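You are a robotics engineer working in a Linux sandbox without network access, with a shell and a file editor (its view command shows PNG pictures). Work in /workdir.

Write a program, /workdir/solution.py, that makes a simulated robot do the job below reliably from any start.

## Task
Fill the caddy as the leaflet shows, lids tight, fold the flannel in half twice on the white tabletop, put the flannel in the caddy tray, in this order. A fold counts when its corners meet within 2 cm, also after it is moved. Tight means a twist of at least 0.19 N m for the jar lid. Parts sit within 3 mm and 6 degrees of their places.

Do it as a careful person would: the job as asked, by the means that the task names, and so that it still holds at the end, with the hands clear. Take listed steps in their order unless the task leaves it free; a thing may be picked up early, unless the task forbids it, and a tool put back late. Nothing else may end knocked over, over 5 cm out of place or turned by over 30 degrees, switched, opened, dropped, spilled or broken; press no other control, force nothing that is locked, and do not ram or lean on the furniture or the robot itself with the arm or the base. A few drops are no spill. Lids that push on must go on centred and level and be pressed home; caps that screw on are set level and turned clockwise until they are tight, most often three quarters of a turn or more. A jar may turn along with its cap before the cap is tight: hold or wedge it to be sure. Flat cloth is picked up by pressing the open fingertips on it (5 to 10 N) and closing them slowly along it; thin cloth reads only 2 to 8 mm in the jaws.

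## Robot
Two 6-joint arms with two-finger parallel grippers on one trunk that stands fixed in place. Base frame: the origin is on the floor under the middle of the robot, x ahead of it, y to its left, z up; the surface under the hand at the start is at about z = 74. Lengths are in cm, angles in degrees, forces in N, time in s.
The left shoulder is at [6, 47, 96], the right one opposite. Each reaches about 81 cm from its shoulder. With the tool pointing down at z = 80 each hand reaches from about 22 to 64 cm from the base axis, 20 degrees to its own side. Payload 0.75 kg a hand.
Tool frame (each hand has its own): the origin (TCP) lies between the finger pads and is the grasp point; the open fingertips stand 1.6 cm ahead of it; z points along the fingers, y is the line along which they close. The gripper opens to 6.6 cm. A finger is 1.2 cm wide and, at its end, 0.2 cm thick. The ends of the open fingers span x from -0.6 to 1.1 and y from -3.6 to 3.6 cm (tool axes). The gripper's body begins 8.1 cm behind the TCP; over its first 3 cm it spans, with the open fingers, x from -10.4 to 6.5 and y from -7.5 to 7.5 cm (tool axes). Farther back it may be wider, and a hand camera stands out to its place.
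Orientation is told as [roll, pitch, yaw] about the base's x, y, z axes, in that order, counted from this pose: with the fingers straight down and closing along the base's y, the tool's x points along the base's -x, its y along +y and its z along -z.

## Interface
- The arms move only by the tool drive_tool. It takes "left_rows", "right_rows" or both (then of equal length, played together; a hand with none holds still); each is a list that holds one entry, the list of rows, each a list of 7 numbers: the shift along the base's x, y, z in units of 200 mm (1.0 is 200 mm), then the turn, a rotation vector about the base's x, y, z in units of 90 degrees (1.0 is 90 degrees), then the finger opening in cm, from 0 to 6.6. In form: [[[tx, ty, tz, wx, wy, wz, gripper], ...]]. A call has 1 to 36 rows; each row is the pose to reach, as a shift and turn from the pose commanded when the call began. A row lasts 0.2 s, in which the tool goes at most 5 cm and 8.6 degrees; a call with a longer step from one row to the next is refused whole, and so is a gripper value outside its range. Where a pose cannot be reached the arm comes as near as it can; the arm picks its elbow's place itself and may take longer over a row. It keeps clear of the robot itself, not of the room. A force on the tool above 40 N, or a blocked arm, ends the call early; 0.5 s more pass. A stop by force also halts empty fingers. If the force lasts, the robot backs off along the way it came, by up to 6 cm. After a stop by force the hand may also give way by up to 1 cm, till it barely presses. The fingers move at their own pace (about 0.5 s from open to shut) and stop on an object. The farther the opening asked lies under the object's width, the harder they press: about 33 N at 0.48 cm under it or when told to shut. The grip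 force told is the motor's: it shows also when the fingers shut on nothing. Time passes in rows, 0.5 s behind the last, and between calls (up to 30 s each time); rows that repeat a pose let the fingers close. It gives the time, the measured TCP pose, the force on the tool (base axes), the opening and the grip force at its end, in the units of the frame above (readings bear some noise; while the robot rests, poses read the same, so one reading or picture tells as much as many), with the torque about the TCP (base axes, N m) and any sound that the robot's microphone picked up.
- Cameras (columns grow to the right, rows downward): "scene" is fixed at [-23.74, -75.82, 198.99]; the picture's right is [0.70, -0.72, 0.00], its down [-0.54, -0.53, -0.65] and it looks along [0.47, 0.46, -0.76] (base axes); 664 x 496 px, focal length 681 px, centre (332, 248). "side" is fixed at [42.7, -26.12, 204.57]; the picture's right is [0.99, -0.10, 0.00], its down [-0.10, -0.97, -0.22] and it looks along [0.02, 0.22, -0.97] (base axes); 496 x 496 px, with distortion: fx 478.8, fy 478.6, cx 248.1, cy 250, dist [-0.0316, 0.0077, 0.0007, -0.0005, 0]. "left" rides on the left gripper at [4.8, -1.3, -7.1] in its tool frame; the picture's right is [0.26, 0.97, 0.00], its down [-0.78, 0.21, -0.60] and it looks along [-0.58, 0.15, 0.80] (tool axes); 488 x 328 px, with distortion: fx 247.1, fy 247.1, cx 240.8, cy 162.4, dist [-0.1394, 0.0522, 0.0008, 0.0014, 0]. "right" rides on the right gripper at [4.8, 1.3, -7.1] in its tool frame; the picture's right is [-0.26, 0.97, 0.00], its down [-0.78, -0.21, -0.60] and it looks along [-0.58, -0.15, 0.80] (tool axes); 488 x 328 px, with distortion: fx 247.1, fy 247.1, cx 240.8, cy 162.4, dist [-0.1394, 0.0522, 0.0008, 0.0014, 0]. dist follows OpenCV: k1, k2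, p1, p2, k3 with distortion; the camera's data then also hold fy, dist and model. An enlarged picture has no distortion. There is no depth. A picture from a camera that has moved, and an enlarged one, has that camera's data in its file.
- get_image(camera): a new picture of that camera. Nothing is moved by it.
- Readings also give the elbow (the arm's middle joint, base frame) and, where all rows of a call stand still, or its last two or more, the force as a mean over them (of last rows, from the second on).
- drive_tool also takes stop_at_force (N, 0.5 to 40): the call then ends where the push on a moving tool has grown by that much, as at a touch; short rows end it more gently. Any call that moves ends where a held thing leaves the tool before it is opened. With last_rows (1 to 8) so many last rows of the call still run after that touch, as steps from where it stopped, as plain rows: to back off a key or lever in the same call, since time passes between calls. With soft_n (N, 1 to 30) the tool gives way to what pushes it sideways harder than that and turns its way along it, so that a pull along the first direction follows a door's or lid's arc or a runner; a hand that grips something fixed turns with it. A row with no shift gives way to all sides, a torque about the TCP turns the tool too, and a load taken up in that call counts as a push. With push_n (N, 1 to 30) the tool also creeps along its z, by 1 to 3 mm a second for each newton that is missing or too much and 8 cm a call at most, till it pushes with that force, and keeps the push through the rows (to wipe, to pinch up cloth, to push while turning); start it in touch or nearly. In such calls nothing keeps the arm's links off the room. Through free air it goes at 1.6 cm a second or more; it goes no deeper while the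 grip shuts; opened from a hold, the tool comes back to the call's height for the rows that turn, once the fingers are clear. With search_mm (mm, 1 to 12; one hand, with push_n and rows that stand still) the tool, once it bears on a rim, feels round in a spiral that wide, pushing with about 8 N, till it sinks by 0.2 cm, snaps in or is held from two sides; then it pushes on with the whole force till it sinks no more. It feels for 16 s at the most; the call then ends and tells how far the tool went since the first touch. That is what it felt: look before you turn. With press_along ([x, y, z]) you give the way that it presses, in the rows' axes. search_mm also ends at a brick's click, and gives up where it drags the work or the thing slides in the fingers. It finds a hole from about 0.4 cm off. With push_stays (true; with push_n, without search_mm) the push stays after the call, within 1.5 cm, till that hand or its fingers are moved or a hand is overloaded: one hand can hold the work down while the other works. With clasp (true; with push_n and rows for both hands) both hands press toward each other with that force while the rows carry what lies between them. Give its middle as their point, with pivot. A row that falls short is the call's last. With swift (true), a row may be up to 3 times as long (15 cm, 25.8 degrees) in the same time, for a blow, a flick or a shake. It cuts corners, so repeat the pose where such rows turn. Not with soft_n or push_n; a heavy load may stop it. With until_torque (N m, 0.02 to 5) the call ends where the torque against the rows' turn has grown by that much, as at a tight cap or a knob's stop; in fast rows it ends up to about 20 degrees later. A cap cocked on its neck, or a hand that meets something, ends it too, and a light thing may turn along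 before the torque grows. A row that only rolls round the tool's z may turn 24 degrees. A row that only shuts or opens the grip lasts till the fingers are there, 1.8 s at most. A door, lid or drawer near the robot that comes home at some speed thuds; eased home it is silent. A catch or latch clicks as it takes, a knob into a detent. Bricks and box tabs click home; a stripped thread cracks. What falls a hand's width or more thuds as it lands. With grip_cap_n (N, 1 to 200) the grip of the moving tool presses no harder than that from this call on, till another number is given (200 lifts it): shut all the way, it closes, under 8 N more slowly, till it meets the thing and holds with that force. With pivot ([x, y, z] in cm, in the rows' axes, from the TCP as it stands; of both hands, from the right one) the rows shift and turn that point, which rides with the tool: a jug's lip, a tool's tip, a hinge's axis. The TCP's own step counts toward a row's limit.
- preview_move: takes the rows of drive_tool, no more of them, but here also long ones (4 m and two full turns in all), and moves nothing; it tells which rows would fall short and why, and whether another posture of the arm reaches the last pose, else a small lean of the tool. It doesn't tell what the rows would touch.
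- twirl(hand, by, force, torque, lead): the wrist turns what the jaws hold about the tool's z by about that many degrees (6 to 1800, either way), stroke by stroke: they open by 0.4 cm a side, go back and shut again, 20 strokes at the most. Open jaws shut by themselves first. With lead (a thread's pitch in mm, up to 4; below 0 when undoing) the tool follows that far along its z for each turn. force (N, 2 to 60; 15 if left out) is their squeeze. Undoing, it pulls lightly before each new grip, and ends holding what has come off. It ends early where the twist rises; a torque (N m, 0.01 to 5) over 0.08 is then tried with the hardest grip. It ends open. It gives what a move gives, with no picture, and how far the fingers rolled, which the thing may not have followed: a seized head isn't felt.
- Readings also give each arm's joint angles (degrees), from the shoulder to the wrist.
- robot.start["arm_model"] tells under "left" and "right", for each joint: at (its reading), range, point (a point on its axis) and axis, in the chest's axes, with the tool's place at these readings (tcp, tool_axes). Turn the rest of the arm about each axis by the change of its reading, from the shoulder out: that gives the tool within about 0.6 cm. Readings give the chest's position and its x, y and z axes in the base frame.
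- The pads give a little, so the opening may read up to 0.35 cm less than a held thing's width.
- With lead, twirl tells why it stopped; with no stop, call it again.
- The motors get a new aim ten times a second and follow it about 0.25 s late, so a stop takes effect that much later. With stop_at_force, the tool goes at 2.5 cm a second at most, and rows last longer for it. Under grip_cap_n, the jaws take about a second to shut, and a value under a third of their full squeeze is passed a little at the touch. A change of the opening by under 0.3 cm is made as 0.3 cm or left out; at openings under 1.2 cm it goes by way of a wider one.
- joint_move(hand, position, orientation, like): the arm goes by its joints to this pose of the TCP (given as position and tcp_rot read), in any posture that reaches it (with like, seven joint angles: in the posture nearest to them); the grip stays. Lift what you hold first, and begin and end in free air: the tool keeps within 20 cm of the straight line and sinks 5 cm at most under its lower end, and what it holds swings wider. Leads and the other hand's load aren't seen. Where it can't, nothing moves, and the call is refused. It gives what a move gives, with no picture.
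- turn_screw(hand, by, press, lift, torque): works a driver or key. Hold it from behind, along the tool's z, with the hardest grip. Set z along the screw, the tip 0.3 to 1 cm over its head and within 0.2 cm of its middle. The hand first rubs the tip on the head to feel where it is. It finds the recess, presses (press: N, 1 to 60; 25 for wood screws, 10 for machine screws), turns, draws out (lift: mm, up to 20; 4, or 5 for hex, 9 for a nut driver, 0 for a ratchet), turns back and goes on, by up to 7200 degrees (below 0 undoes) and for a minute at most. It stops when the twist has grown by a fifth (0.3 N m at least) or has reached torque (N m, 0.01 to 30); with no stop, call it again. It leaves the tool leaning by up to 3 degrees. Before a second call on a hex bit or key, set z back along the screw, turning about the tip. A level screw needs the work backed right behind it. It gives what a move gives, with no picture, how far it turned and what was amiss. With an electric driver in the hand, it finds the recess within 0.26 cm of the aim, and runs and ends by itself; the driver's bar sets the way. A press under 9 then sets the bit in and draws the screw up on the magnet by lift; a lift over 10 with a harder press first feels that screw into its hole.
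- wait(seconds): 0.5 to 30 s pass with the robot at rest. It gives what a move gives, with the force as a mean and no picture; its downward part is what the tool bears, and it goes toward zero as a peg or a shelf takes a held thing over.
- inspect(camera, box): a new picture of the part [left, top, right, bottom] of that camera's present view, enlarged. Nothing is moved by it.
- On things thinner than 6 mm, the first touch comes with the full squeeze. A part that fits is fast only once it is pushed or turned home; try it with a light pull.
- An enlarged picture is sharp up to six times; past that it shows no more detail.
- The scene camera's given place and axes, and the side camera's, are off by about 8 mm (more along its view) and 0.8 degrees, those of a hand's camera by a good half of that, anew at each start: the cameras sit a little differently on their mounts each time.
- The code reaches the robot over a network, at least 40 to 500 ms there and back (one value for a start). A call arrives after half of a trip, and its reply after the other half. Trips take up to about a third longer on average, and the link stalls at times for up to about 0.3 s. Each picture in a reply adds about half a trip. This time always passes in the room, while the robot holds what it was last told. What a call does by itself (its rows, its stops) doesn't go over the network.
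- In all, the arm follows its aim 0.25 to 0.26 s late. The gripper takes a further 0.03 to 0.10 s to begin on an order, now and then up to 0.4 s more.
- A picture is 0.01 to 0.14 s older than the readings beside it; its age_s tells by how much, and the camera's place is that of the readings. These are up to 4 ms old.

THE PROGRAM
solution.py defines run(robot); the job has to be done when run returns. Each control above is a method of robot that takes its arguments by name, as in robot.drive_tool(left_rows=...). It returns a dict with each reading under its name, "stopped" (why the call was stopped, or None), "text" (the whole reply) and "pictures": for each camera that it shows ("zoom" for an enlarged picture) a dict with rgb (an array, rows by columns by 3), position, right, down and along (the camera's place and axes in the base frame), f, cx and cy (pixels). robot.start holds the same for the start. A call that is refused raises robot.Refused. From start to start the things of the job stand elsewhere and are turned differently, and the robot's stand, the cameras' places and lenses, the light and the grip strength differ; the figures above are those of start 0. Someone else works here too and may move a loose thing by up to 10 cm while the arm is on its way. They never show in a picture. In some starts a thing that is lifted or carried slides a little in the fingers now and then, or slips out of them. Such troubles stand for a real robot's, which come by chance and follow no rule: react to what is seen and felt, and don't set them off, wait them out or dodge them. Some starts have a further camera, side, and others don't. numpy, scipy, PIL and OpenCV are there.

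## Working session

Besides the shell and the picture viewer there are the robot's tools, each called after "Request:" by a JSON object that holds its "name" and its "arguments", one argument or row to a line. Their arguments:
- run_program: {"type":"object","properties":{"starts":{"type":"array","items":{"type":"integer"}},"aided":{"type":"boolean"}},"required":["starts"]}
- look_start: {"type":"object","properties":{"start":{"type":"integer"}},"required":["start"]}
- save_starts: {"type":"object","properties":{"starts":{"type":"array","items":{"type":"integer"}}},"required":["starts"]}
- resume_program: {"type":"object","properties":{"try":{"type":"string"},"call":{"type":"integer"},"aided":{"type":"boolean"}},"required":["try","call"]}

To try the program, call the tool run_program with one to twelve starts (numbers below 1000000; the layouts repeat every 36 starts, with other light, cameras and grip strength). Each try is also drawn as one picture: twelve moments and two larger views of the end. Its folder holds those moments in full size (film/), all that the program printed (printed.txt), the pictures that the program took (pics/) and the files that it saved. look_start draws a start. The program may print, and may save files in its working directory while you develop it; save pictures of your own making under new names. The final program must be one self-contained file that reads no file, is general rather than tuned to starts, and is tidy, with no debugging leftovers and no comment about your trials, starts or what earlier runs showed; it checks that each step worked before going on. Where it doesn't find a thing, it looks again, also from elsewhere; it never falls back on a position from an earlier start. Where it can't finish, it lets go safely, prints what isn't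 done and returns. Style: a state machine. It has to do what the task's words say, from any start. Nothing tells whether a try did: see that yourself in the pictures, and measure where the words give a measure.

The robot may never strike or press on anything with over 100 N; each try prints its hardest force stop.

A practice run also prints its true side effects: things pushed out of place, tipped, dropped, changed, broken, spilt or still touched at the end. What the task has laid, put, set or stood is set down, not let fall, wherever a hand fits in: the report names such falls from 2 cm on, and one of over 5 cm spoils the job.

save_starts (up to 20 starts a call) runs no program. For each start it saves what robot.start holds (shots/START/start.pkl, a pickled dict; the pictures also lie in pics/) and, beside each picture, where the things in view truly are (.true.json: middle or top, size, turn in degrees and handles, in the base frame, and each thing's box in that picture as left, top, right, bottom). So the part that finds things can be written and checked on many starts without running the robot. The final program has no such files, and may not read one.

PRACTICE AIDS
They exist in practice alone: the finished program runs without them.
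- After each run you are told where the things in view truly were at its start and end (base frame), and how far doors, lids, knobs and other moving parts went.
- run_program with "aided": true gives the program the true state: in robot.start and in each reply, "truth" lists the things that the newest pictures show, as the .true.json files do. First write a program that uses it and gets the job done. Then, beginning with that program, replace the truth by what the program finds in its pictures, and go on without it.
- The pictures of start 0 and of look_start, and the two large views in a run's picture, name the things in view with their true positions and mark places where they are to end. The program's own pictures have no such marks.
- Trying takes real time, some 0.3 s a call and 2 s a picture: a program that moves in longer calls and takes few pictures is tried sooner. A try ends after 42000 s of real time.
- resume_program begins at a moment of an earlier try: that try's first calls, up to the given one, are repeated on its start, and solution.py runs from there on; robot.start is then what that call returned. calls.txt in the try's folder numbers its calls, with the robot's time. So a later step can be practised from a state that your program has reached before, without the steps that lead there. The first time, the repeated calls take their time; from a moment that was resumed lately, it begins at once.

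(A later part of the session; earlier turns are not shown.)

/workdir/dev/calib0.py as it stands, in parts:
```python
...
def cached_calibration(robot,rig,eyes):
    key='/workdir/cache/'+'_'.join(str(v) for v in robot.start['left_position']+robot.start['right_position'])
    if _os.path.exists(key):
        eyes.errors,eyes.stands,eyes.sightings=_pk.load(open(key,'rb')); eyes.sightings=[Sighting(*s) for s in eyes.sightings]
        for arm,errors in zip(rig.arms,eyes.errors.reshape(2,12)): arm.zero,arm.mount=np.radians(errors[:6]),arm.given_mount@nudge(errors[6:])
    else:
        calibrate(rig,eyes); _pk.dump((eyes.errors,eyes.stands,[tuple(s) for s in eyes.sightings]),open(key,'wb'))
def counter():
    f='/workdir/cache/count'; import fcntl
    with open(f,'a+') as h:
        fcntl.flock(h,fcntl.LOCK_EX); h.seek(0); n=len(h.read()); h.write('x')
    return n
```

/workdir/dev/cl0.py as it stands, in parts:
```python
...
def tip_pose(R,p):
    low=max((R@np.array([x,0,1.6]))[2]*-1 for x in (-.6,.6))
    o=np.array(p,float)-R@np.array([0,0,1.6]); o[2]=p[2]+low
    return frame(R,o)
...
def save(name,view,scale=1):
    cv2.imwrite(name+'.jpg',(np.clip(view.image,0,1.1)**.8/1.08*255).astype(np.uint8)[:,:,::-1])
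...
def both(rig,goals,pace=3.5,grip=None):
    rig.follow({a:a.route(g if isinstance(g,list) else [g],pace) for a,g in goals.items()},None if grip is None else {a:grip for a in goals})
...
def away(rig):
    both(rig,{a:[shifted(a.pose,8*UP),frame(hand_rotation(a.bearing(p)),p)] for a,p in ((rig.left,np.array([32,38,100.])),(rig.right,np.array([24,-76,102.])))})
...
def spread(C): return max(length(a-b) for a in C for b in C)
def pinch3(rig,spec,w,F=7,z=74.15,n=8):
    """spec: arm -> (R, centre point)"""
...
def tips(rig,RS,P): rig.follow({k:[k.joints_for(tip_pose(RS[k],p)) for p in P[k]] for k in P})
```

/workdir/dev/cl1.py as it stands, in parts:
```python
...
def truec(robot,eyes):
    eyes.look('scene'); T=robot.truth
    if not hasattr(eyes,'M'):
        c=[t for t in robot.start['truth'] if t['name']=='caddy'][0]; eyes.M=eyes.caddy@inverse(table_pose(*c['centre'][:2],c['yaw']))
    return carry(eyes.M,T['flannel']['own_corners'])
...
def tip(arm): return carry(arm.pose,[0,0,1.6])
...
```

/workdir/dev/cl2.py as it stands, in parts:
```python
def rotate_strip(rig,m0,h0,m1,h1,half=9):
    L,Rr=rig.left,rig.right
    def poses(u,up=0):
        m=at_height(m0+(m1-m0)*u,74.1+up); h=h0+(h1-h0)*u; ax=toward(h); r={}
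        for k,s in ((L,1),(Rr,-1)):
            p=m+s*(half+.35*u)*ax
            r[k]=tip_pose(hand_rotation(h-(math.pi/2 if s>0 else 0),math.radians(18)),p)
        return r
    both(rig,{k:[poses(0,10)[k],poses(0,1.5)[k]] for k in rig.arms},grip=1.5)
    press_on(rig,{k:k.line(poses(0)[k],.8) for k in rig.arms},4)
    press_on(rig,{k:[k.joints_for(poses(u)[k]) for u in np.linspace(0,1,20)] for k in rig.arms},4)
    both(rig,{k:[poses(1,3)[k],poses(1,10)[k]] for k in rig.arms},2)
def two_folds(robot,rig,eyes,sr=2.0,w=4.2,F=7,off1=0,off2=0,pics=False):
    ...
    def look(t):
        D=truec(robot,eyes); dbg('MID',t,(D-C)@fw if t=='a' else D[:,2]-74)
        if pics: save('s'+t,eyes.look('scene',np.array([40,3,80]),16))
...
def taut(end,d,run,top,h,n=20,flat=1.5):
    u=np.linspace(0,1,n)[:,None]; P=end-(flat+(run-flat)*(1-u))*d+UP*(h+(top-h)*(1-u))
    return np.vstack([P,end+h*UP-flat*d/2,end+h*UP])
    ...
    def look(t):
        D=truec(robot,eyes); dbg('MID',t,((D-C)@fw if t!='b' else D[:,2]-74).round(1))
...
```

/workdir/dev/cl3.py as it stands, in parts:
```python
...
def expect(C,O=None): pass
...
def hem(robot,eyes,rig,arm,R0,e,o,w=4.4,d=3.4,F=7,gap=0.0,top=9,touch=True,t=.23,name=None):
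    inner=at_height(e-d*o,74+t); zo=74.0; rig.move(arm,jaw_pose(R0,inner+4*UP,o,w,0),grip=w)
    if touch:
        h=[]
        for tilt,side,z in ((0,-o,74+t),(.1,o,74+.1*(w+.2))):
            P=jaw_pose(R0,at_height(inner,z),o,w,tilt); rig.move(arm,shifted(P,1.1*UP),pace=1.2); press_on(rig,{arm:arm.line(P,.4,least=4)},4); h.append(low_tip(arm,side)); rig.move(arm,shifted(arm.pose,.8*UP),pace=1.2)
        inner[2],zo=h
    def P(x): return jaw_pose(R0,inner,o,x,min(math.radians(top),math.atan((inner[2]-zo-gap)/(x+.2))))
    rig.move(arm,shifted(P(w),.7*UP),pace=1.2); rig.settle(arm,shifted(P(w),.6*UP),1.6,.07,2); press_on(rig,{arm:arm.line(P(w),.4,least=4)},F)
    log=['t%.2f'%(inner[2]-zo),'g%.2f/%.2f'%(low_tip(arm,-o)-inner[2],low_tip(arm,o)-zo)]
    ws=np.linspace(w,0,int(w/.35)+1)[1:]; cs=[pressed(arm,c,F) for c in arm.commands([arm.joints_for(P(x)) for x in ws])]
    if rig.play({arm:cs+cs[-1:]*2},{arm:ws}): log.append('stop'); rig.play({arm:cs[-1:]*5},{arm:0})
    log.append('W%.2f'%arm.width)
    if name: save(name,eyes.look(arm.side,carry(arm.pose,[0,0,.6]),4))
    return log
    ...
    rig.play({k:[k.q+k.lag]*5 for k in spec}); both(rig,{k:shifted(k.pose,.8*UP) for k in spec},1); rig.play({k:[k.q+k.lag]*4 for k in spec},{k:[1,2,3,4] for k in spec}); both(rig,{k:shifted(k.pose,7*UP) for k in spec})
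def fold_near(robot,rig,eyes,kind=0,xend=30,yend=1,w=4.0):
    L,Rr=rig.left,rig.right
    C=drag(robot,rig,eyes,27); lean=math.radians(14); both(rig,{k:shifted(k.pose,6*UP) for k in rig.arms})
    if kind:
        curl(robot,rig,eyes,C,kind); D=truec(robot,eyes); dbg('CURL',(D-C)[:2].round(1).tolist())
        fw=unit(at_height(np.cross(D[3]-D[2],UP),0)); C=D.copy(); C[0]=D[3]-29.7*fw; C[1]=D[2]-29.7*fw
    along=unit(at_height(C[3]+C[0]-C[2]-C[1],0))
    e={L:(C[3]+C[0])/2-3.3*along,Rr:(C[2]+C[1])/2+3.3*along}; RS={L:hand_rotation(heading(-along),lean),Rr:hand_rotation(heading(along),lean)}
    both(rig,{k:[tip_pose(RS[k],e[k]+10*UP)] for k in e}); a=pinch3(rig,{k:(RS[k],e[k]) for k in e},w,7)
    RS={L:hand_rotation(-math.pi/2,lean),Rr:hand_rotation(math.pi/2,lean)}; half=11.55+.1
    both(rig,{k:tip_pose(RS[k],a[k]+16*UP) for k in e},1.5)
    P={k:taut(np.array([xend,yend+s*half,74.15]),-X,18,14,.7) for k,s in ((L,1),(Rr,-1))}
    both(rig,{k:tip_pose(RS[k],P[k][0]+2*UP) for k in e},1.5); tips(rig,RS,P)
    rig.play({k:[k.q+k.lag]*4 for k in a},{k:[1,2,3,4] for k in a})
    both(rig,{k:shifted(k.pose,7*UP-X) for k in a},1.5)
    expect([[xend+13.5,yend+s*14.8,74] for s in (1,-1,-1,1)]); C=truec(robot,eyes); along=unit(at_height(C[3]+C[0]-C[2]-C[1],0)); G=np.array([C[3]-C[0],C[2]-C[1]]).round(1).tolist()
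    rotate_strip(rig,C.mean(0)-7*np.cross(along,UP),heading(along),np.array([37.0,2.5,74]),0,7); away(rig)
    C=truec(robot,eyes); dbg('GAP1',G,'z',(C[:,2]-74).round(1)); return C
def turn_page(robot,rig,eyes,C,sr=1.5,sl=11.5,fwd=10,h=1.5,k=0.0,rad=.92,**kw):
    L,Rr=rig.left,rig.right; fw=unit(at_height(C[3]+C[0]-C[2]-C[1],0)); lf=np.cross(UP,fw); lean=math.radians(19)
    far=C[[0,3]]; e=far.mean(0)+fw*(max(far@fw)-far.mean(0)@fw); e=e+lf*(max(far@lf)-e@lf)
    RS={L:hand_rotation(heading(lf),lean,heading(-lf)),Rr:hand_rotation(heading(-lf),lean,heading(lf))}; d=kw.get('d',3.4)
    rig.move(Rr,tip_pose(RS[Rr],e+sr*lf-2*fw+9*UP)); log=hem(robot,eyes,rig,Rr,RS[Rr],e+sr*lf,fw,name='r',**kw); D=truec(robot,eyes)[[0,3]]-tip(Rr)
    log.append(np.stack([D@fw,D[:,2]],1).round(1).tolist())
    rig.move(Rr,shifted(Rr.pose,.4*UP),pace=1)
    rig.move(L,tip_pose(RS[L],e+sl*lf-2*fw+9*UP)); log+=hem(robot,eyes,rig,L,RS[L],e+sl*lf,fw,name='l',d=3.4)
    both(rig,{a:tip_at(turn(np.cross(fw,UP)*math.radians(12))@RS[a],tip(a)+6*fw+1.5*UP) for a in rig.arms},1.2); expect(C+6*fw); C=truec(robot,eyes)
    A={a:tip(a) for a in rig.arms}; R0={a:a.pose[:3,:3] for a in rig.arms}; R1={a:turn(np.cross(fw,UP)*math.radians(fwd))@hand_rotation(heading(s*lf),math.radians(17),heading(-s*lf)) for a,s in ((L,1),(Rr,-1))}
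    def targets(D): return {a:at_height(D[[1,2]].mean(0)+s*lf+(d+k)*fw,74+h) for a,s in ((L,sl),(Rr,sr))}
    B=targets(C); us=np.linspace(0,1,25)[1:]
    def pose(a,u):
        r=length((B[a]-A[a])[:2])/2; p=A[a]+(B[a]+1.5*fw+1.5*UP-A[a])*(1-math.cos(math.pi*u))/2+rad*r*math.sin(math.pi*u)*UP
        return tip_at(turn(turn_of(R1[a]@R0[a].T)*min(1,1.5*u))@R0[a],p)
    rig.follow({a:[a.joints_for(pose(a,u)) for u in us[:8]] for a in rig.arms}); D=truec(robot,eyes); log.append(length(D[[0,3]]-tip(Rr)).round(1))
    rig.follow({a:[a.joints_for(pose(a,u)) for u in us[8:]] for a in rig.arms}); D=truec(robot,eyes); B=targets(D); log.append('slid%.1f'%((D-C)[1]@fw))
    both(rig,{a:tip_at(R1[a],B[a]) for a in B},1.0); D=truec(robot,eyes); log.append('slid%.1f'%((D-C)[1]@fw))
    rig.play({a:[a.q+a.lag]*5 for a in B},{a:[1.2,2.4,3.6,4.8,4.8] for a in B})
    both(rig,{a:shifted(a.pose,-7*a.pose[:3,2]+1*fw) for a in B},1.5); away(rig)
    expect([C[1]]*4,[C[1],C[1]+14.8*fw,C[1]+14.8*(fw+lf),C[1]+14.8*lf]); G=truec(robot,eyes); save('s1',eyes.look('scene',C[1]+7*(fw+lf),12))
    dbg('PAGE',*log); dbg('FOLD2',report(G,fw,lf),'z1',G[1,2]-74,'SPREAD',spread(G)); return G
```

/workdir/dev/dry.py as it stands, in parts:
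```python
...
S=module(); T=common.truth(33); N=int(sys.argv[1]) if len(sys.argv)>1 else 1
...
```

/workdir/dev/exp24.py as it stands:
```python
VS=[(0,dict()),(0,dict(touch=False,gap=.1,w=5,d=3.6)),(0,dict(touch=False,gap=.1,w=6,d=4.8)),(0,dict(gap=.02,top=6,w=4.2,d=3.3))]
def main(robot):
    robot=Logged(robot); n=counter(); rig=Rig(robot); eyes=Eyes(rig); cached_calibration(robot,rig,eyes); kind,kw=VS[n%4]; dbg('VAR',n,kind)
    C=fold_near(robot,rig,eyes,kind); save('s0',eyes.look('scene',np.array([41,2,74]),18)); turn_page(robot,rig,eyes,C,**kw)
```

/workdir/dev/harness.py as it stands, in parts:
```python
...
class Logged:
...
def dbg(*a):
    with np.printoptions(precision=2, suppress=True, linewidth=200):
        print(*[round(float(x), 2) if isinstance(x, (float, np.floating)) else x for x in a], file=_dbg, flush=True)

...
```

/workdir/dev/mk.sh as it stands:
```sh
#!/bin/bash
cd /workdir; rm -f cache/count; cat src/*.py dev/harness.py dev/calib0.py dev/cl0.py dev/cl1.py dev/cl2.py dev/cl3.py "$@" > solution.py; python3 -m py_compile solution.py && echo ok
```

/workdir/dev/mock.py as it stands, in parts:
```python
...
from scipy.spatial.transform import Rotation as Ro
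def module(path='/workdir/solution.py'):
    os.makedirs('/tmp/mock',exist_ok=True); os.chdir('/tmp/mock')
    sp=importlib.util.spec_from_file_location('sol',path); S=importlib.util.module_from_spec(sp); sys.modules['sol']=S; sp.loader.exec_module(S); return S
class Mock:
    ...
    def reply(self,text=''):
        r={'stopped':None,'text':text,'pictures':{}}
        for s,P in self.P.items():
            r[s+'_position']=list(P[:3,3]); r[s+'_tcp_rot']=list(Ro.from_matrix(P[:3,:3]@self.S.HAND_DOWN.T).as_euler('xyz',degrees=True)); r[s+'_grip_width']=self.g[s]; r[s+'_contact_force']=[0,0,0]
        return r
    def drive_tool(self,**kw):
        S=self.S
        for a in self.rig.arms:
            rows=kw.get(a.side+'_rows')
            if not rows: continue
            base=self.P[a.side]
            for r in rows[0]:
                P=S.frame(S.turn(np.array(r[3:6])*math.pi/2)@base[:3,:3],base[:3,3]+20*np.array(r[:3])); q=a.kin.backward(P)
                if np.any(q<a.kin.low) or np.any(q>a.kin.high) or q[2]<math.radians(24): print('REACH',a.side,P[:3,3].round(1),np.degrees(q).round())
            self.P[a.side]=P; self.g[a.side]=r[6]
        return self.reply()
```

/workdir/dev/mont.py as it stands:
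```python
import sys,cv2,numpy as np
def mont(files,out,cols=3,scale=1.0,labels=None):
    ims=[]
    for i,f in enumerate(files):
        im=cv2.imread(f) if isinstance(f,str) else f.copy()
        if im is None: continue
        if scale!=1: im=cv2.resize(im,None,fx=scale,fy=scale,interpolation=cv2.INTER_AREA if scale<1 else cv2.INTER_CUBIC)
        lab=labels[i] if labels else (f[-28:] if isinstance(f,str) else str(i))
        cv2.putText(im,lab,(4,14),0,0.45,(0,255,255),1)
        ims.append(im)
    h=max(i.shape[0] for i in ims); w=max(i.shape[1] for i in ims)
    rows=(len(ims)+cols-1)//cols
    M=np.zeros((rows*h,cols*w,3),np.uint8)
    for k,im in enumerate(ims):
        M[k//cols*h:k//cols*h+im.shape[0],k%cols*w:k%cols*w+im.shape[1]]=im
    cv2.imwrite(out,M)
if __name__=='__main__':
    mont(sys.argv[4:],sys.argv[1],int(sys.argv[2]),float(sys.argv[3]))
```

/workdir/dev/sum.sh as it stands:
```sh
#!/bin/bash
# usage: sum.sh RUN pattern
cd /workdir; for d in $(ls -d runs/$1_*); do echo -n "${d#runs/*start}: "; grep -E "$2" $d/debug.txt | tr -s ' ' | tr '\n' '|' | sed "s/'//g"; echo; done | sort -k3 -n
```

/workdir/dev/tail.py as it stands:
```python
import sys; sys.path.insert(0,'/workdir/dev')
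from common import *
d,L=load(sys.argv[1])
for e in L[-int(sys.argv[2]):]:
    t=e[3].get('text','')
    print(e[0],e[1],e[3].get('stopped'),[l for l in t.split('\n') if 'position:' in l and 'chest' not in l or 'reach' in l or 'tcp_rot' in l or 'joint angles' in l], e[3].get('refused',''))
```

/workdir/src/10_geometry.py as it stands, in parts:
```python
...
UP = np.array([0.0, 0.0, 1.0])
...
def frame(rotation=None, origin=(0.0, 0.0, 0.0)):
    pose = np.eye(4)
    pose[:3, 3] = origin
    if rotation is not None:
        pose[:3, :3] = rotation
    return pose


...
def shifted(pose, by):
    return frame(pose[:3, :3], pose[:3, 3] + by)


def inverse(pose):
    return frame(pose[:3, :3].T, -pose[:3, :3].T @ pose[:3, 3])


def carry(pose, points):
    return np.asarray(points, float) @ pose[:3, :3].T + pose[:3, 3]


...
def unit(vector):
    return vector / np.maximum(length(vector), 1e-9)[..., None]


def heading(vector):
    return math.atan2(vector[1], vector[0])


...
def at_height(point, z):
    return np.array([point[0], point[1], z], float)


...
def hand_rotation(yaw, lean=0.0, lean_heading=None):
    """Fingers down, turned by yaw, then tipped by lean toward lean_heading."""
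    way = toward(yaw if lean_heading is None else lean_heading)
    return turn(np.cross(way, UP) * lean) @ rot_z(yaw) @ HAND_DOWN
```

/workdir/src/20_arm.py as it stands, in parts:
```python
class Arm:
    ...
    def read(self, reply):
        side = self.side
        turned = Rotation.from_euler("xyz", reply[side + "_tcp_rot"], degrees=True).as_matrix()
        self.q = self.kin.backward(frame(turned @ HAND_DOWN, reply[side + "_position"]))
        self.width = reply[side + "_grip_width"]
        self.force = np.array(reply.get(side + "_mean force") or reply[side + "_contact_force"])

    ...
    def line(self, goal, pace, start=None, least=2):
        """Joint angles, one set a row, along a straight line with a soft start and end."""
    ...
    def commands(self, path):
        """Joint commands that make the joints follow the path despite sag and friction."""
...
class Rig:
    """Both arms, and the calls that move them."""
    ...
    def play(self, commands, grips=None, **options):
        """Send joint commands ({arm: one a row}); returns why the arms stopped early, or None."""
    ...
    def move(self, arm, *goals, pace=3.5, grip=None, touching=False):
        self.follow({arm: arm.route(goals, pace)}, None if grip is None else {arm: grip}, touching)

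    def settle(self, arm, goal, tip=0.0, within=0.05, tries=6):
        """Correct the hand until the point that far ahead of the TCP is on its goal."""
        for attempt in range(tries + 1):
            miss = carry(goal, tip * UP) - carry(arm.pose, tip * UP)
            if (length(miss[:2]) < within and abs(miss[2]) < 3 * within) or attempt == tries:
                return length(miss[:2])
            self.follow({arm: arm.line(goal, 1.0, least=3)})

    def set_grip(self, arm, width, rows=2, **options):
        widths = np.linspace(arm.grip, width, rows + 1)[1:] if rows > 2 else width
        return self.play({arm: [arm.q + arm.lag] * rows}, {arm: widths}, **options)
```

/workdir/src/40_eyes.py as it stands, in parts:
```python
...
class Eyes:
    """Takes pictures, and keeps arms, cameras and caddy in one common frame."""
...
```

```bash
cd /workdir; python3 - <<'E'
s=open('/workdir/dev/cl3.py').read()
s=s.replace("np.array([37.0,2.5,74]),0,7); away(rig)","np.array([36.5,0.2,74]),0,6.5); away(rig)")
s=s.replace("sr=1.5,sl=11.5,fwd=10","sr=1.5,sl=12.3,fwd=10").replace("lf=np.cross(UP,fw); lean=math.radians(19)\n    far","lf=np.cross(UP,fw); lean=math.radians(23)\n    far").replace("((0,-o,74+t),(.1,o,74+.1*(w+.2)))","((0,-o,74+t),(.09,o,74+.09*(w+.2)))")
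open('/workdir/dev/cl3.py','w').write(s)
s=open('/workdir/dev/mock.py').read()
s=s.replace("q[2]<math.radians(24)","q[2]<math.radians(34)")
open('/workdir/dev/mock.py','w').write(s)
E
dev/mk.sh dev/exp24.py; python3 dev/dry.py 3 2>&1 | tail -12
```

```text
ok
dry 0 done
dry 1 done
dry 2 done
```

Request:
{"name": "run_program", "arguments": {
  "starts": [33],
  "aided": true
}}

```text
start 33: the program ran to its end; ended at 50 s after 19 calls; force stops 1, the hardest at 40 N; side effects: flannel is still touched; picture: runs/035_start33/film.png
truly, at the start (base frame, cm): caddy middle [46.9, -31.0, 75.5], turned 70.0 degrees; soaking jar middle [32.6, 28.0, 76.8], turned -9.0 degrees; ring sieve middle [32.9, 40.0, 76.3], turned 20.0 degrees; silver wash bottle middle [48.6, 54.4, 78.5], turned 135.0 degrees; eye loupe middle [44.2, 34.2, 76.2], turned -122.0 degrees; ring brush middle [26.3, 32.2, 78.5], turned -59.0 degrees; jar lid middle [54.0, 41.6, 74.7], turned 42.0 degrees; bottle cap middle [50.0, 23.3, 75.0], turned -127.0 degrees; flannel middle [47.0, 6.3, 74.2], its own corners [[30.8, 19.1, 74.1], [33.7, -9.3, 74.3], [63.2, -6.6, 74.1], [60.5, 21.9, 74.1]], 97% lying open; white tabletop top [56.2, 7.5, 74.0], turned -90.0 degrees; caddy tray top [42.6, -29.5, 74.8], turned 70.0 degrees
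truly, at the end (base frame, cm): caddy middle [46.9, -31.0, 75.5], turned 70.0 degrees; soaking jar middle [32.6, 28.0, 76.8], turned -9.0 degrees; ring sieve middle [32.9, 40.0, 76.3], turned 20.0 degrees; silver wash bottle middle [48.6, 54.4, 78.5], turned 135.0 degrees; eye loupe middle [44.2, 34.2, 76.2], turned -122.0 degrees; ring brush middle [26.3, 32.2, 78.5], turned -59.0 degrees; jar lid middle [54.0, 41.6, 74.7], turned 42.0 degrees; bottle cap middle [50.0, 23.3, 75.0], turned -127.0 degrees; flannel middle [36.3, 0.2, 74.2], its own corners [[42.7, 15.2, 74.1], [43.3, -14.6, 74.1], [43.8, -14.7, 74.3], [43.4, 15.2, 74.3]], 50% lying open; white tabletop top [56.2, 7.5, 74.0], turned -90.0 degrees; caddy tray top [42.6, -29.5, 74.8], turned 70.0 degrees; leaflet middle [77.1, -4.9, 87.3], turned -91.0 degrees
```

```bash
cd /workdir; tail -5 runs/035_start33/debug.txt; python3 dev/tail.py 035_start33 2;  python3 dev/mont.py view/m.png 1 1 $(ls runs/035_start33/film/* | tail -1)
```

```text
    ~~~~~~~~~~^^^^^^^^^^^^^^^^^^^^^^^^^^^^^^^^^^^^^^^^^^^^^^^^^^^^^^^^^^^^^^^^^^^^^^^^^^^^^^^^^^^^^^^^^^^^^^^^^^^^^^^^^^^^^^^^^^^^^^^^^^^^^^^
  File "solution.py", line 342, in follow
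    raise Trouble(stop)
<run_path>.Trouble: stopped in row 20 (left hand): the force on the tool passed its limit at 40 N (the readings are from after the stop) (hand on the other arm); the commanded pose is now the measured one

18 get_image None [] 
19 drive_tool stopped in row 20 (left hand): the force on the tool passed its limit at 40 N (the readings are from after the stop) (hand on the other arm); the commanded pose is now the measured one ['left_position: [37.04, 5.63, 82.56]', 'left_tcp_rot: [-6.5, -21.9, 4.8]', 'left_joint angles: [59.4, 33.1, 0.0, 91.2, -24.9, 42.5, 79.4]', 'right_position: [36.39, -7.58, 75.54]', 'right_tcp_rot: [-1.1, -14.4, 90.6]', 'right_joint angles: [48.9, 39.7, 0.0, 93.2, 14.6, 36.5, -52.5]'] 
```

View /workdir/view/m.png

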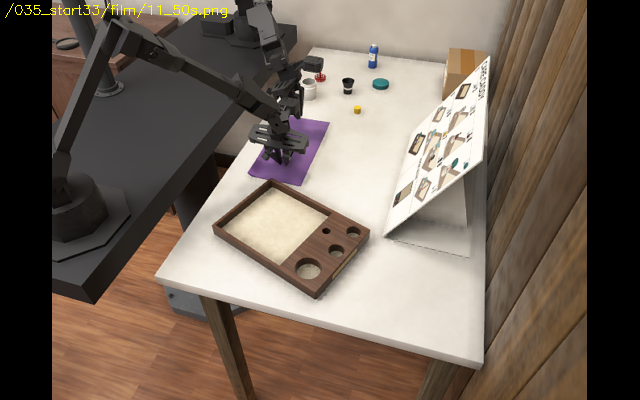

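```bash
cd /workdir; python3 - <<'E'
s=open('/workdir/dev/cl2.py').read()
s=s.replace("def rotate_strip(rig,m0,h0,m1,h1,half=9):","def rotate_strip(rig,m0,h0,m1,h1,half=9,off=0):").replace("p=m+s*(half+.35*u)*ax","p=m+(off+s*(half+.35*u))*ax")
open('/workdir/dev/cl2.py','w').write(s)
s=open('/workdir/dev/cl3.py').read()
s=s.replace("0,6.5); away","0,9,2.3); away")
open('/workdir/dev/cl3.py','w').write(s)
s=open('/workdir/dev/mock.py').read()
s=s.replace("""        for a in self.rig.arms:
            rows=kw.get(a.side+'_rows')
""","""        tr={a.side:[self.P[a.side]] for a in self.rig.arms}
        for a in self.rig.arms:
            rows=kw.get(a.side+'_rows')
""").replace("                if np.any(q<a.kin.low)","                tr[a.side].append(P)\n                if np.any(q<a.kin.low)").replace("""        return self.reply()""","""        worst=9
        for k in range(max(map(len,tr.values()))):
            A,B=(t[min(k,len(t)-1)] for t in tr.values())
            for P,Q in ((A,B),(B,A)):
                p=S.carry(S.inverse(P)@Q,PTS); d=min(np.linalg.norm(np.maximum(np.maximum(lo-p,p-hi),0),axis=1).min() for lo,hi in BOXES)
                if d<worst: worst,where=d,(A[:3,3].round(1),B[:3,3].round(1))
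        if worst<.8: print('HANDS',round(worst,1),where)
        return self.reply()""")
s=s.replace("def module(","BOXES=np.array([[[-10.4,-3,-13],[0,3,-8.1]],[[-2.5,-7.5,-11.5],[2.5,7.5,-8.1]],[[0,-3.5,-11],[6.8,3.5,-6.3]],[[-2,-5,-8.1],[2,5,-3]],[[-3.5,-3.5,-20],[3.5,3.5,-11]]])\nPTS=np.vstack([lo+(hi-lo)*np.stack(np.meshgrid(*[np.linspace(0,1,6)]*3),-1).reshape(-1,3) for lo,hi in BOXES])\ndef module(")
open('/workdir/dev/mock.py','w').write(s)
E
dev/mk.sh dev/exp24.py; python3 dev/dry.py 1 2>&1 | tail -12
```

```text
ok
REACH left [48.4  1.  93.7] [-44.  52.  33. -12.  80.  46.]
REACH left [48.3  1.1 96.3] [-44.  54.  24. -12.  86.  46.]
REACH left [48.   1.8 98. ] [-43.  48.  32. -12.  83.  44.]
dry 0 done
```

```bash
cd /workdir; python3 - <<'E'
s=open('/workdir/dev/cl2.py').read()
s=s.replace("both(rig,{k:[poses(1,3)[k],poses(1,10)[k]] for k in rig.arms},2)","both(rig,{k:[poses(1,3)[k],shifted(poses(1,8)[k],(k is L)*np.array([-3,6,0]))] for k in rig.arms},2)")
open('/workdir/dev/cl2.py','w').write(s)
E
dev/mk.sh dev/exp24.py; python3 dev/dry.py 1 2>&1 | tail -12
```

```text
ok
dry 0 done
```

Request:
{"name": "run_program", "arguments": {
  "starts": [33],
  "aided": true
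}}

```text
start 33: the program ran to its end; ended at 126 s after 66 calls; force stops 0; side effects: none; picture: runs/036_start33/film.png
truly, at the start (base frame, cm): caddy middle [46.9, -31.0, 75.5], turned 70.0 degrees; soaking jar middle [32.6, 28.0, 76.8], turned -9.0 degrees; ring sieve middle [32.9, 40.0, 76.3], turned 20.0 degrees; silver wash bottle middle [48.6, 54.4, 78.5], turned 135.0 degrees; eye loupe middle [44.2, 34.2, 76.2], turned -122.0 degrees; ring brush middle [26.3, 32.2, 78.5], turned -59.0 degrees; jar lid middle [54.0, 41.6, 74.7], turned 42.0 degrees; bottle cap middle [50.0, 23.3, 75.0], turned -127.0 degrees; flannel middle [47.0, 6.3, 74.2], its own corners [[30.8, 19.1, 74.1], [33.7, -9.3, 74.3], [63.2, -6.6, 74.1], [60.5, 21.9, 74.1]], 97% lying open; white tabletop top [56.2, 7.5, 74.0], turned -90.0 degrees; caddy tray top [42.6, -29.5, 74.8], turned 70.0 degrees
truly, at the end (base frame, cm): caddy middle [46.9, -31.0, 75.5], turned 70.0 degrees; soaking jar middle [32.6, 28.0, 76.8], turned -9.0 degrees; ring sieve middle [32.9, 40.0, 76.3], turned 20.0 degrees; silver wash bottle middle [48.6, 54.4, 78.5], turned 135.0 degrees; eye loupe middle [44.2, 34.2, 76.2], turned -122.0 degrees; ring brush middle [26.3, 32.2, 78.5], turned -59.0 degrees; jar lid middle [54.0, 41.6, 74.7], turned 42.0 degrees; bottle cap middle [50.0, 23.3, 75.0], turned -127.0 degrees; flannel middle [35.8, -2.3, 74.6], its own corners [[33.8, -9.2, 75.0], [29.2, -9.0, 74.1], [29.2, -9.3, 74.2], [34.3, -9.9, 75.7]], 25% lying open; white tabletop top [56.2, 7.5, 74.0], turned -90.0 degrees; caddy tray top [42.6, -29.5, 74.8], turned 70.0 degrees
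```

```bash
cd /workdir; cat runs/036_start33/debug.txt; python3 dev/tail.py 036_start33 1
```

```text
VAR 0 0
width  0.2 0.2 [-0.05 -0.03  0.02] [-0.04  0.04 -0.07] [ 0.13 -0.09  0.04] [ 0.25  0.11 -0.08]
GAP1 [[0.7, 0.1, 0.2], [0.5, -0.0, 0.2]] z [0.1 0.  0.2 0.3]
PAGE t0.16 g-0.01/-0.03 W0.43 [[0.3, -0.1], [0.7, 0.1]] t0.16 g0.02/-0.01 W1.04 [1.4 2. ] slid0.4 slid0.4
FOLD2 [[-0.3, -0.4, -1.1], [-0.0, 4.6, 5.1], [0.2, 1.0, 1.7]] z1 0.1 SPREAD 5.42
66 inspect None [] 
```

```bash
cd /workdir; d=runs/036_start33; python3 dev/mont.py view/m.png 2 1 $d/s0.jpg $d/r.jpg $d/l.jpg $d/s1.jpg
```

```text
(no output)
```

View /workdir/view/m.png

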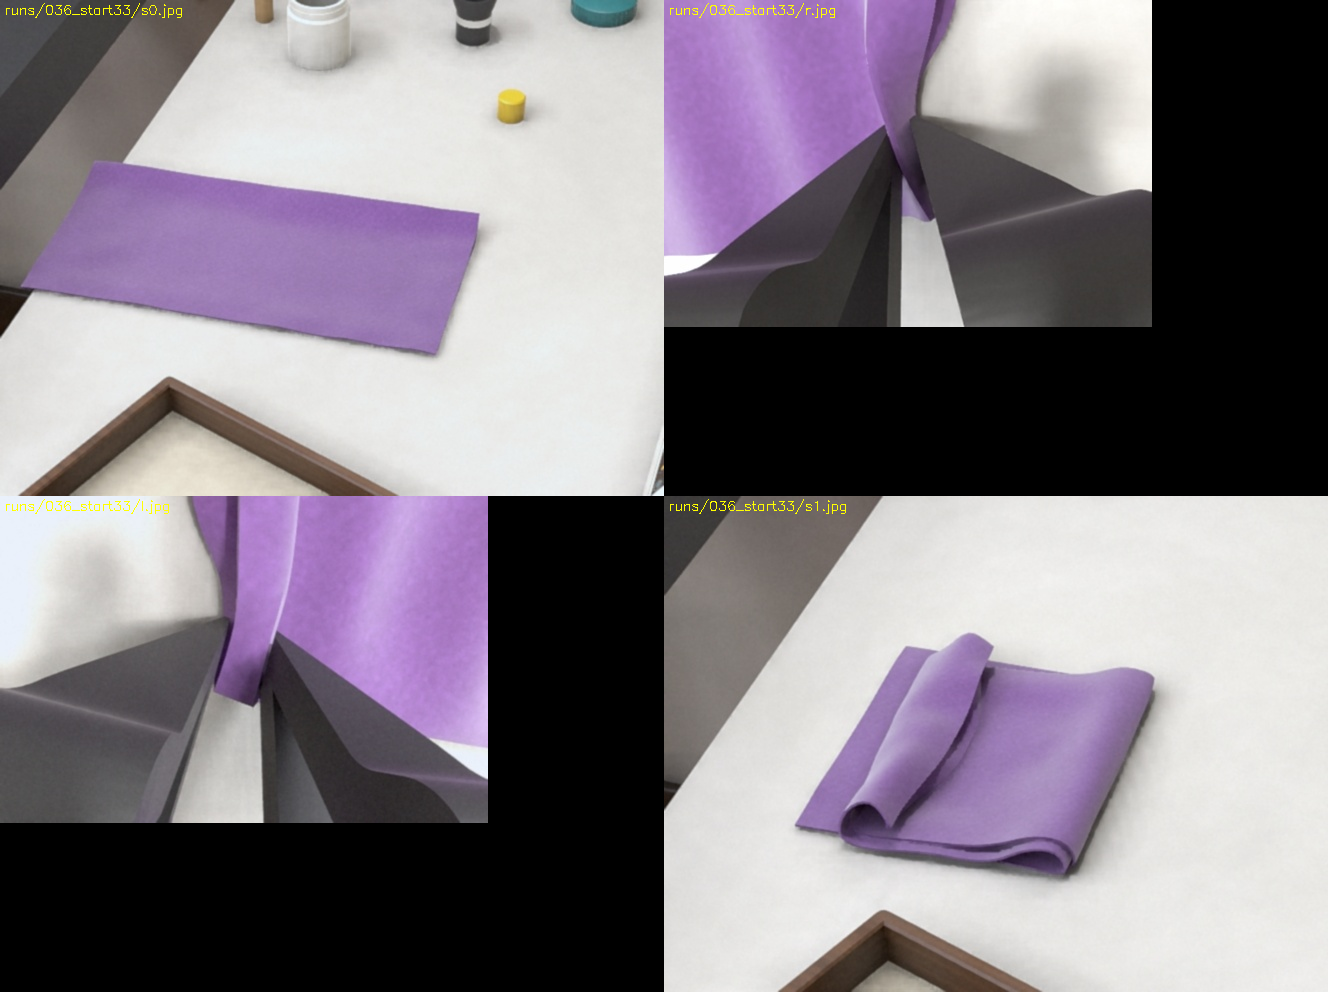

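```bash
cd /workdir
grep -n "def report" -A4 dev/cl1.py; grep -n "def tip(" -A3 dev/cl1.py; grep -n "def tip_at" -A2 dev/cl1.py
python3 - <<'E'
s=open('/workdir/dev/cl3.py').read()
s=s.replace("def fold_near(robot,rig,eyes,kind=0,xend=30,yend=1,w=4.0):","def fold_near(robot,rig,eyes,kind=0,xend=30,yend=1,w=4.0,mid=(39.5,1.5),off=0):").replace("np.array([36.5,0.2,74]),0,9,2.3)","np.array([*mid,74]),0,9,off)")
open('/workdir/dev/cl3.py','w').write(s)
E
cat > dev/cl4.py <<'E'
def zs(D): return (D[:,2]-74).round(1).tolist()
def tent(robot,rig,eyes,C,sl=11.5,sr=3.0,H=7,one=False,leanr=22,wr=5.5,hl=0,xend=44,run=18):
    L,Rr=rig.left,rig.right; fw=unit(at_height(C[3]+C[0]-C[2]-C[1],0)); lf=np.cross(UP,fw); m=C.mean(0); rad=math.radians
    RL=hand_rotation(heading(lf),rad(18),heading(-lf)); RR=hand_rotation(heading(-lf),rad(leanr),heading(lf))
    rig.move(L,tip_pose(RL,m+sl*lf+10*UP)); a=pinch3(rig,{L:(RL,m+sl*lf)},4.0,6,74.25)[L]; log=['L%.2f'%L.width]
    rig.play({L:L.commands(L.line(tip_pose(RL,a+H*UP-.8*lf),1.2))}); save('t0',eyes.look('scene',m+6*lf+3*UP,15))
    g=at_height(m+sr*lf,74.45); back=-RR[:,2]
    rig.move(Rr,tip_pose(RR,g+14*back-4*lf),tip_pose(RR,g+6*back),grip=wr); save('t1',eyes.look('right'))
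    rig.move(Rr,tip_pose(RR,g+.4*UP),pace=1.2); rig.settle(Rr,tip_pose(RR,g),1.6,.1,2)
    if rig.set_grip(Rr,0,10): rig.set_grip(Rr,0,4)
    rig.set_grip(Rr,0,2); log.append('R%.2f'%Rr.width); save('t2',eyes.look('right'))
    if one:
        rig.set_grip(L,3.5,3); rig.move(L,shifted(L.pose,-5*RL[:,2]+2*lf),pace=2); rig.move(L,frame(hand_rotation(0),(32,38,100)))
        RS={Rr:hand_rotation(-math.pi/2,rad(hl),math.pi/2)}; rig.play({Rr:Rr.commands(Rr.line(tip_pose(RS[Rr],g+15*UP-3*lf-3*fw),1.5))}); ends={Rr:np.array([xend,-4.,74.3])}
    else:
        rig.play({Rr:Rr.commands(Rr.line(tip_pose(RR,g+(H-.3)*UP),1.2)),L:L.commands(L.line(tip_pose(RL,a+H*UP),1.2))})
        RS={L:hand_rotation(math.pi/2,rad(20),-math.pi/2),Rr:hand_rotation(-math.pi/2,rad(leanr),math.pi/2)}
        both(rig,{L:tip_pose(RS[L],a+16*UP),Rr:tip_pose(RS[Rr],g+15.7*UP)},1.5); ends={L:np.array([xend,(sl-sr)/2,74.3]),Rr:np.array([xend,(sr-sl)/2,74.3])}
    D=truec(robot,eyes); log.append(zs(D)); save('t3',eyes.look('scene',tip(Rr)-6*UP,15))
    P={k:taut(e,X,run,13.5,.8) for k,e in ends.items()}
    both(rig,{k:tip_pose(RS[k],P[k][0]+2*UP) for k in P},1.5); tips(rig,RS,P)
    rig.play({k:[k.q+k.lag]*4 for k in P},{k:[1,2,3,4.5] for k in P})
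    both(rig,{k:shifted(k.pose,-6*RS[k][:,2]+X) for k in P},1.5); away(rig)
    c=np.array([xend-13,-9,74]); expect([c]*4,[c,c+14.8*X,c+14.8*(X+Y),c+14.8*Y]); G=truec(robot,eyes); save('t4',eyes.look('scene',G.mean(0)+7*(X+Y),12))
    dbg('TENT',*log,(G-G[1]).round(1).tolist(),'SPREAD',spread(G)); return G
E
sed -i 's#dev/cl3.py#dev/cl3.py dev/cl4.py#' dev/mk.sh
cat > dev/exp25.py <<'E'
VS=[dict(),dict(sl=12.0,sr=6.8,one=True,leanr=33,H=7)]
def main(robot):
    robot=Logged(robot); n=counter(); rig=Rig(robot); eyes=Eyes(rig); cached_calibration(robot,rig,eyes); kw=VS[n%len(VS)]; dbg('VAR',n)
    C=fold_near(robot,rig,eyes); tent(robot,rig,eyes,C,**kw)
E
dev/mk.sh dev/exp25.py; python3 dev/dry.py 2 2>&1 | tail -12
```

```text
119:def report(C,out,fw): return np.round(np.stack([(C-C[1])@fw,(C-C[1])@out,C[:,2]-74])[:,[2,0,3]],1).tolist()
120-def carry_test(robot,rig,eyes,kind,name,w=5.2,tilt=8):
121-    A=rig.left; C,O,m,out,fw=square(robot,eyes)
122-    d,side={'b':(out,-2.0*fw),'B':(out,2.0*fw),'c':(fw,-2*out),'e':(unit(out+fw),0*out)}[kind]
123-    e=m+side; e=e+d*(max(O@d)-e@d)
84:def tip(arm): return carry(arm.pose,[0,0,1.6])
85-def fold2(robot,rig,eyes,C,side=4.5,w=4.8,tilt=4,rel='a',k=0.0,h=1.1):
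86-    L=rig.left; out=unit(at_height(C[0]+C[3]-C[1]-C[2],0)); fw=np.cross(out,UP)
87-    c=C[[0,3]]; e=c.mean(0)+side*fw; e=e+out*(max(c@out)-e@out)
135:def tip_at(R,p): return frame(R,p-R@np.array([0,0,1.6]))
136-def fold1c(robot,rig,eyes,xm=39.5,yend=10.5):
137-    L,Rr=rig.left,rig.right
ok
dry 0 done
REACH right [45.5 -4.3 92.7] [ 47.  54.  29.  -0.  95. 138.]
REACH right [45.5 -4.8 94.3] [ 47.  50.  34.  -0.  93. 137.]
dry 1 done
```

```bash
cd /workdir; sed -i 's/leanr=33,H=7)/leanr=33,H=7,xend=42.5)/' dev/exp25.py; dev/mk.sh dev/exp25.py; python3 dev/dry.py 2 2>&1 | tail -5
```

```text
ok
dry 0 done
dry 1 done
```

Request:
{"name": "run_program", "arguments": {
  "starts": [33,69],
  "aided": true
}}

```text
start 33: the program ran to its end; ended at 127 s after 51 calls; force stops 0; side effects: none; picture: runs/037_start33/film.png
truly, at the start (base frame, cm): caddy middle [46.9, -31.0, 75.5], turned 70.0 degrees; soaking jar middle [32.6, 28.0, 76.8], turned -9.0 degrees; ring sieve middle [32.9, 40.0, 76.3], turned 20.0 degrees; silver wash bottle middle [48.6, 54.4, 78.5], turned 135.0 degrees; eye loupe middle [44.2, 34.2, 76.2], turned -122.0 degrees; ring brush middle [26.3, 32.2, 78.5], turned -59.0 degrees; jar lid middle [54.0, 41.6, 74.7], turned 42.0 degrees; bottle cap middle [50.0, 23.3, 75.0], turned -127.0 degrees; flannel middle [47.0, 6.3, 74.2], its own corners [[30.8, 19.1, 74.1], [33.7, -9.3, 74.3], [63.2, -6.6, 74.1], [60.5, 21.9, 74.1]], 97% lying open; white tabletop top [56.2, 7.5, 74.0], turned -90.0 degrees; caddy tray top [42.6, -29.5, 74.8], turned 70.0 degrees
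truly, at the end (base frame, cm): caddy middle [46.9, -31.0, 75.5], turned 70.0 degrees; soaking jar middle [32.6, 28.0, 76.8], turned -9.0 degrees; ring sieve middle [32.9, 40.0, 76.3], turned 20.0 degrees; silver wash bottle middle [48.6, 54.4, 78.5], turned 135.0 degrees; eye loupe middle [44.2, 34.2, 76.2], turned -122.0 degrees; ring brush middle [26.3, 32.2, 78.5], turned -59.0 degrees; jar lid middle [54.0, 41.6, 74.7], turned 42.0 degrees; bottle cap middle [50.0, 23.3, 75.0], turned -127.0 degrees; flannel middle [41.2, -3.4, 74.4], its own corners [[34.5, -10.6, 74.2], [34.2, -10.9, 74.3], [34.0, -11.0, 74.5], [35.2, -11.0, 74.1]], 27% lying open; white tabletop top [56.2, 7.5, 74.0], turned -90.0 degrees; caddy tray top [42.6, -29.5, 74.8], turned 70.0 degrees

start 69: the program ran to its end; ended at 120 s after 52 calls; force stops 0; side effects: none; picture: runs/037_start69/film.png
truly, at the start (base frame, cm): caddy middle [46.9, -31.1, 75.5], turned 70.0 degrees; soaking jar middle [32.6, 27.9, 76.8], turned -9.0 degrees; ring sieve middle [32.9, 40.0, 76.3], turned 20.0 degrees; silver wash bottle middle [48.6, 54.3, 78.5], turned 135.0 degrees; eye loupe middle [44.2, 34.2, 76.2], turned -122.0 degrees; ring brush middle [26.3, 32.2, 78.5], turned -59.0 degrees; jar lid middle [54.0, 41.6, 74.7], turned 42.0 degrees; bottle cap middle [50.0, 23.3, 75.0], turned -127.0 degrees; flannel middle [47.0, 6.3, 74.2], its own corners [[30.8, 19.1, 74.1], [33.6, -9.3, 74.3], [63.2, -6.6, 74.1], [60.5, 21.9, 74.1]], 97% lying open; white tabletop top [56.2, 7.5, 74.0], turned -90.0 degrees; caddy tray top [42.6, -29.5, 74.8], turned 70.0 degrees
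truly, at the end (base frame, cm): caddy middle [46.9, -31.1, 75.5], turned 70.0 degrees; soaking jar middle [32.6, 27.9, 76.8], turned -9.0 degrees; ring sieve middle [32.9, 40.0, 76.3], turned 20.0 degrees; silver wash bottle middle [48.6, 54.3, 78.5], turned 135.0 degrees; eye loupe middle [44.2, 34.2, 76.2], turned -122.0 degrees; ring brush middle [26.3, 32.2, 78.5], turned -59.0 degrees; jar lid middle [54.0, 41.6, 74.7], turned 42.0 degrees; bottle cap middle [50.0, 23.3, 75.0], turned -127.0 degrees; flannel middle [41.5, -1.2, 75.3], its own corners [[36.1, -8.3, 74.1], [35.6, -8.7, 74.1], [35.5, -8.7, 74.3], [37.4, -7.9, 74.1]], 23% lying open; white tabletop top [56.2, 7.5, 74.0], turned -90.0 degrees; caddy tray top [42.6, -29.5, 74.8], turned 70.0 degrees
```

```bash
cd /workdir; ls runs | tail -2; dev/sum.sh 037 'VAR|GAP|TENT|Trouble|Error'
```

```text
037_start33
037_start69
69: VAR 0|GAP1 [[0.6, -0.0, 0.1], [0.4, -0.1, 0.1]] z [0.1 0.1 0.2 0.2]|TENT L0.42 R0.40 [7.6, 8.4, 8.8, 8.3] [[0.5, 0.4, 0.0], [0.0, 0.0, 0.0], [-0.1, 0.0, 0.2], [1.8, 0.8, 0.0]] SPREAD 2.07|
33: VAR 1|GAP1 [[0.7, -0.1, 0.1], [0.3, -0.2, 0.2]] z [0.1 0.1 0.3 0.1]|TENT L0.50 R0.36 [7.9, 8.0, 8.1, 8.2] [[0.3, 0.3, -0.1], [0.0, 0.0, 0.0], [-0.2, -0.1, 0.2], [1.0, -0.1, -0.2]] SPREAD 1.26|
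```

```bash
cd /workdir; a=runs/037_start69; b=runs/037_start33; python3 dev/mont.py view/m.png 4 .62 $a/t0.jpg $a/t2.jpg $a/t3.jpg $a/t4.jpg $b/t0.jpg $b/t2.jpg $b/t3.jpg $b/t4.jpg && echo made
```

```text
made
```

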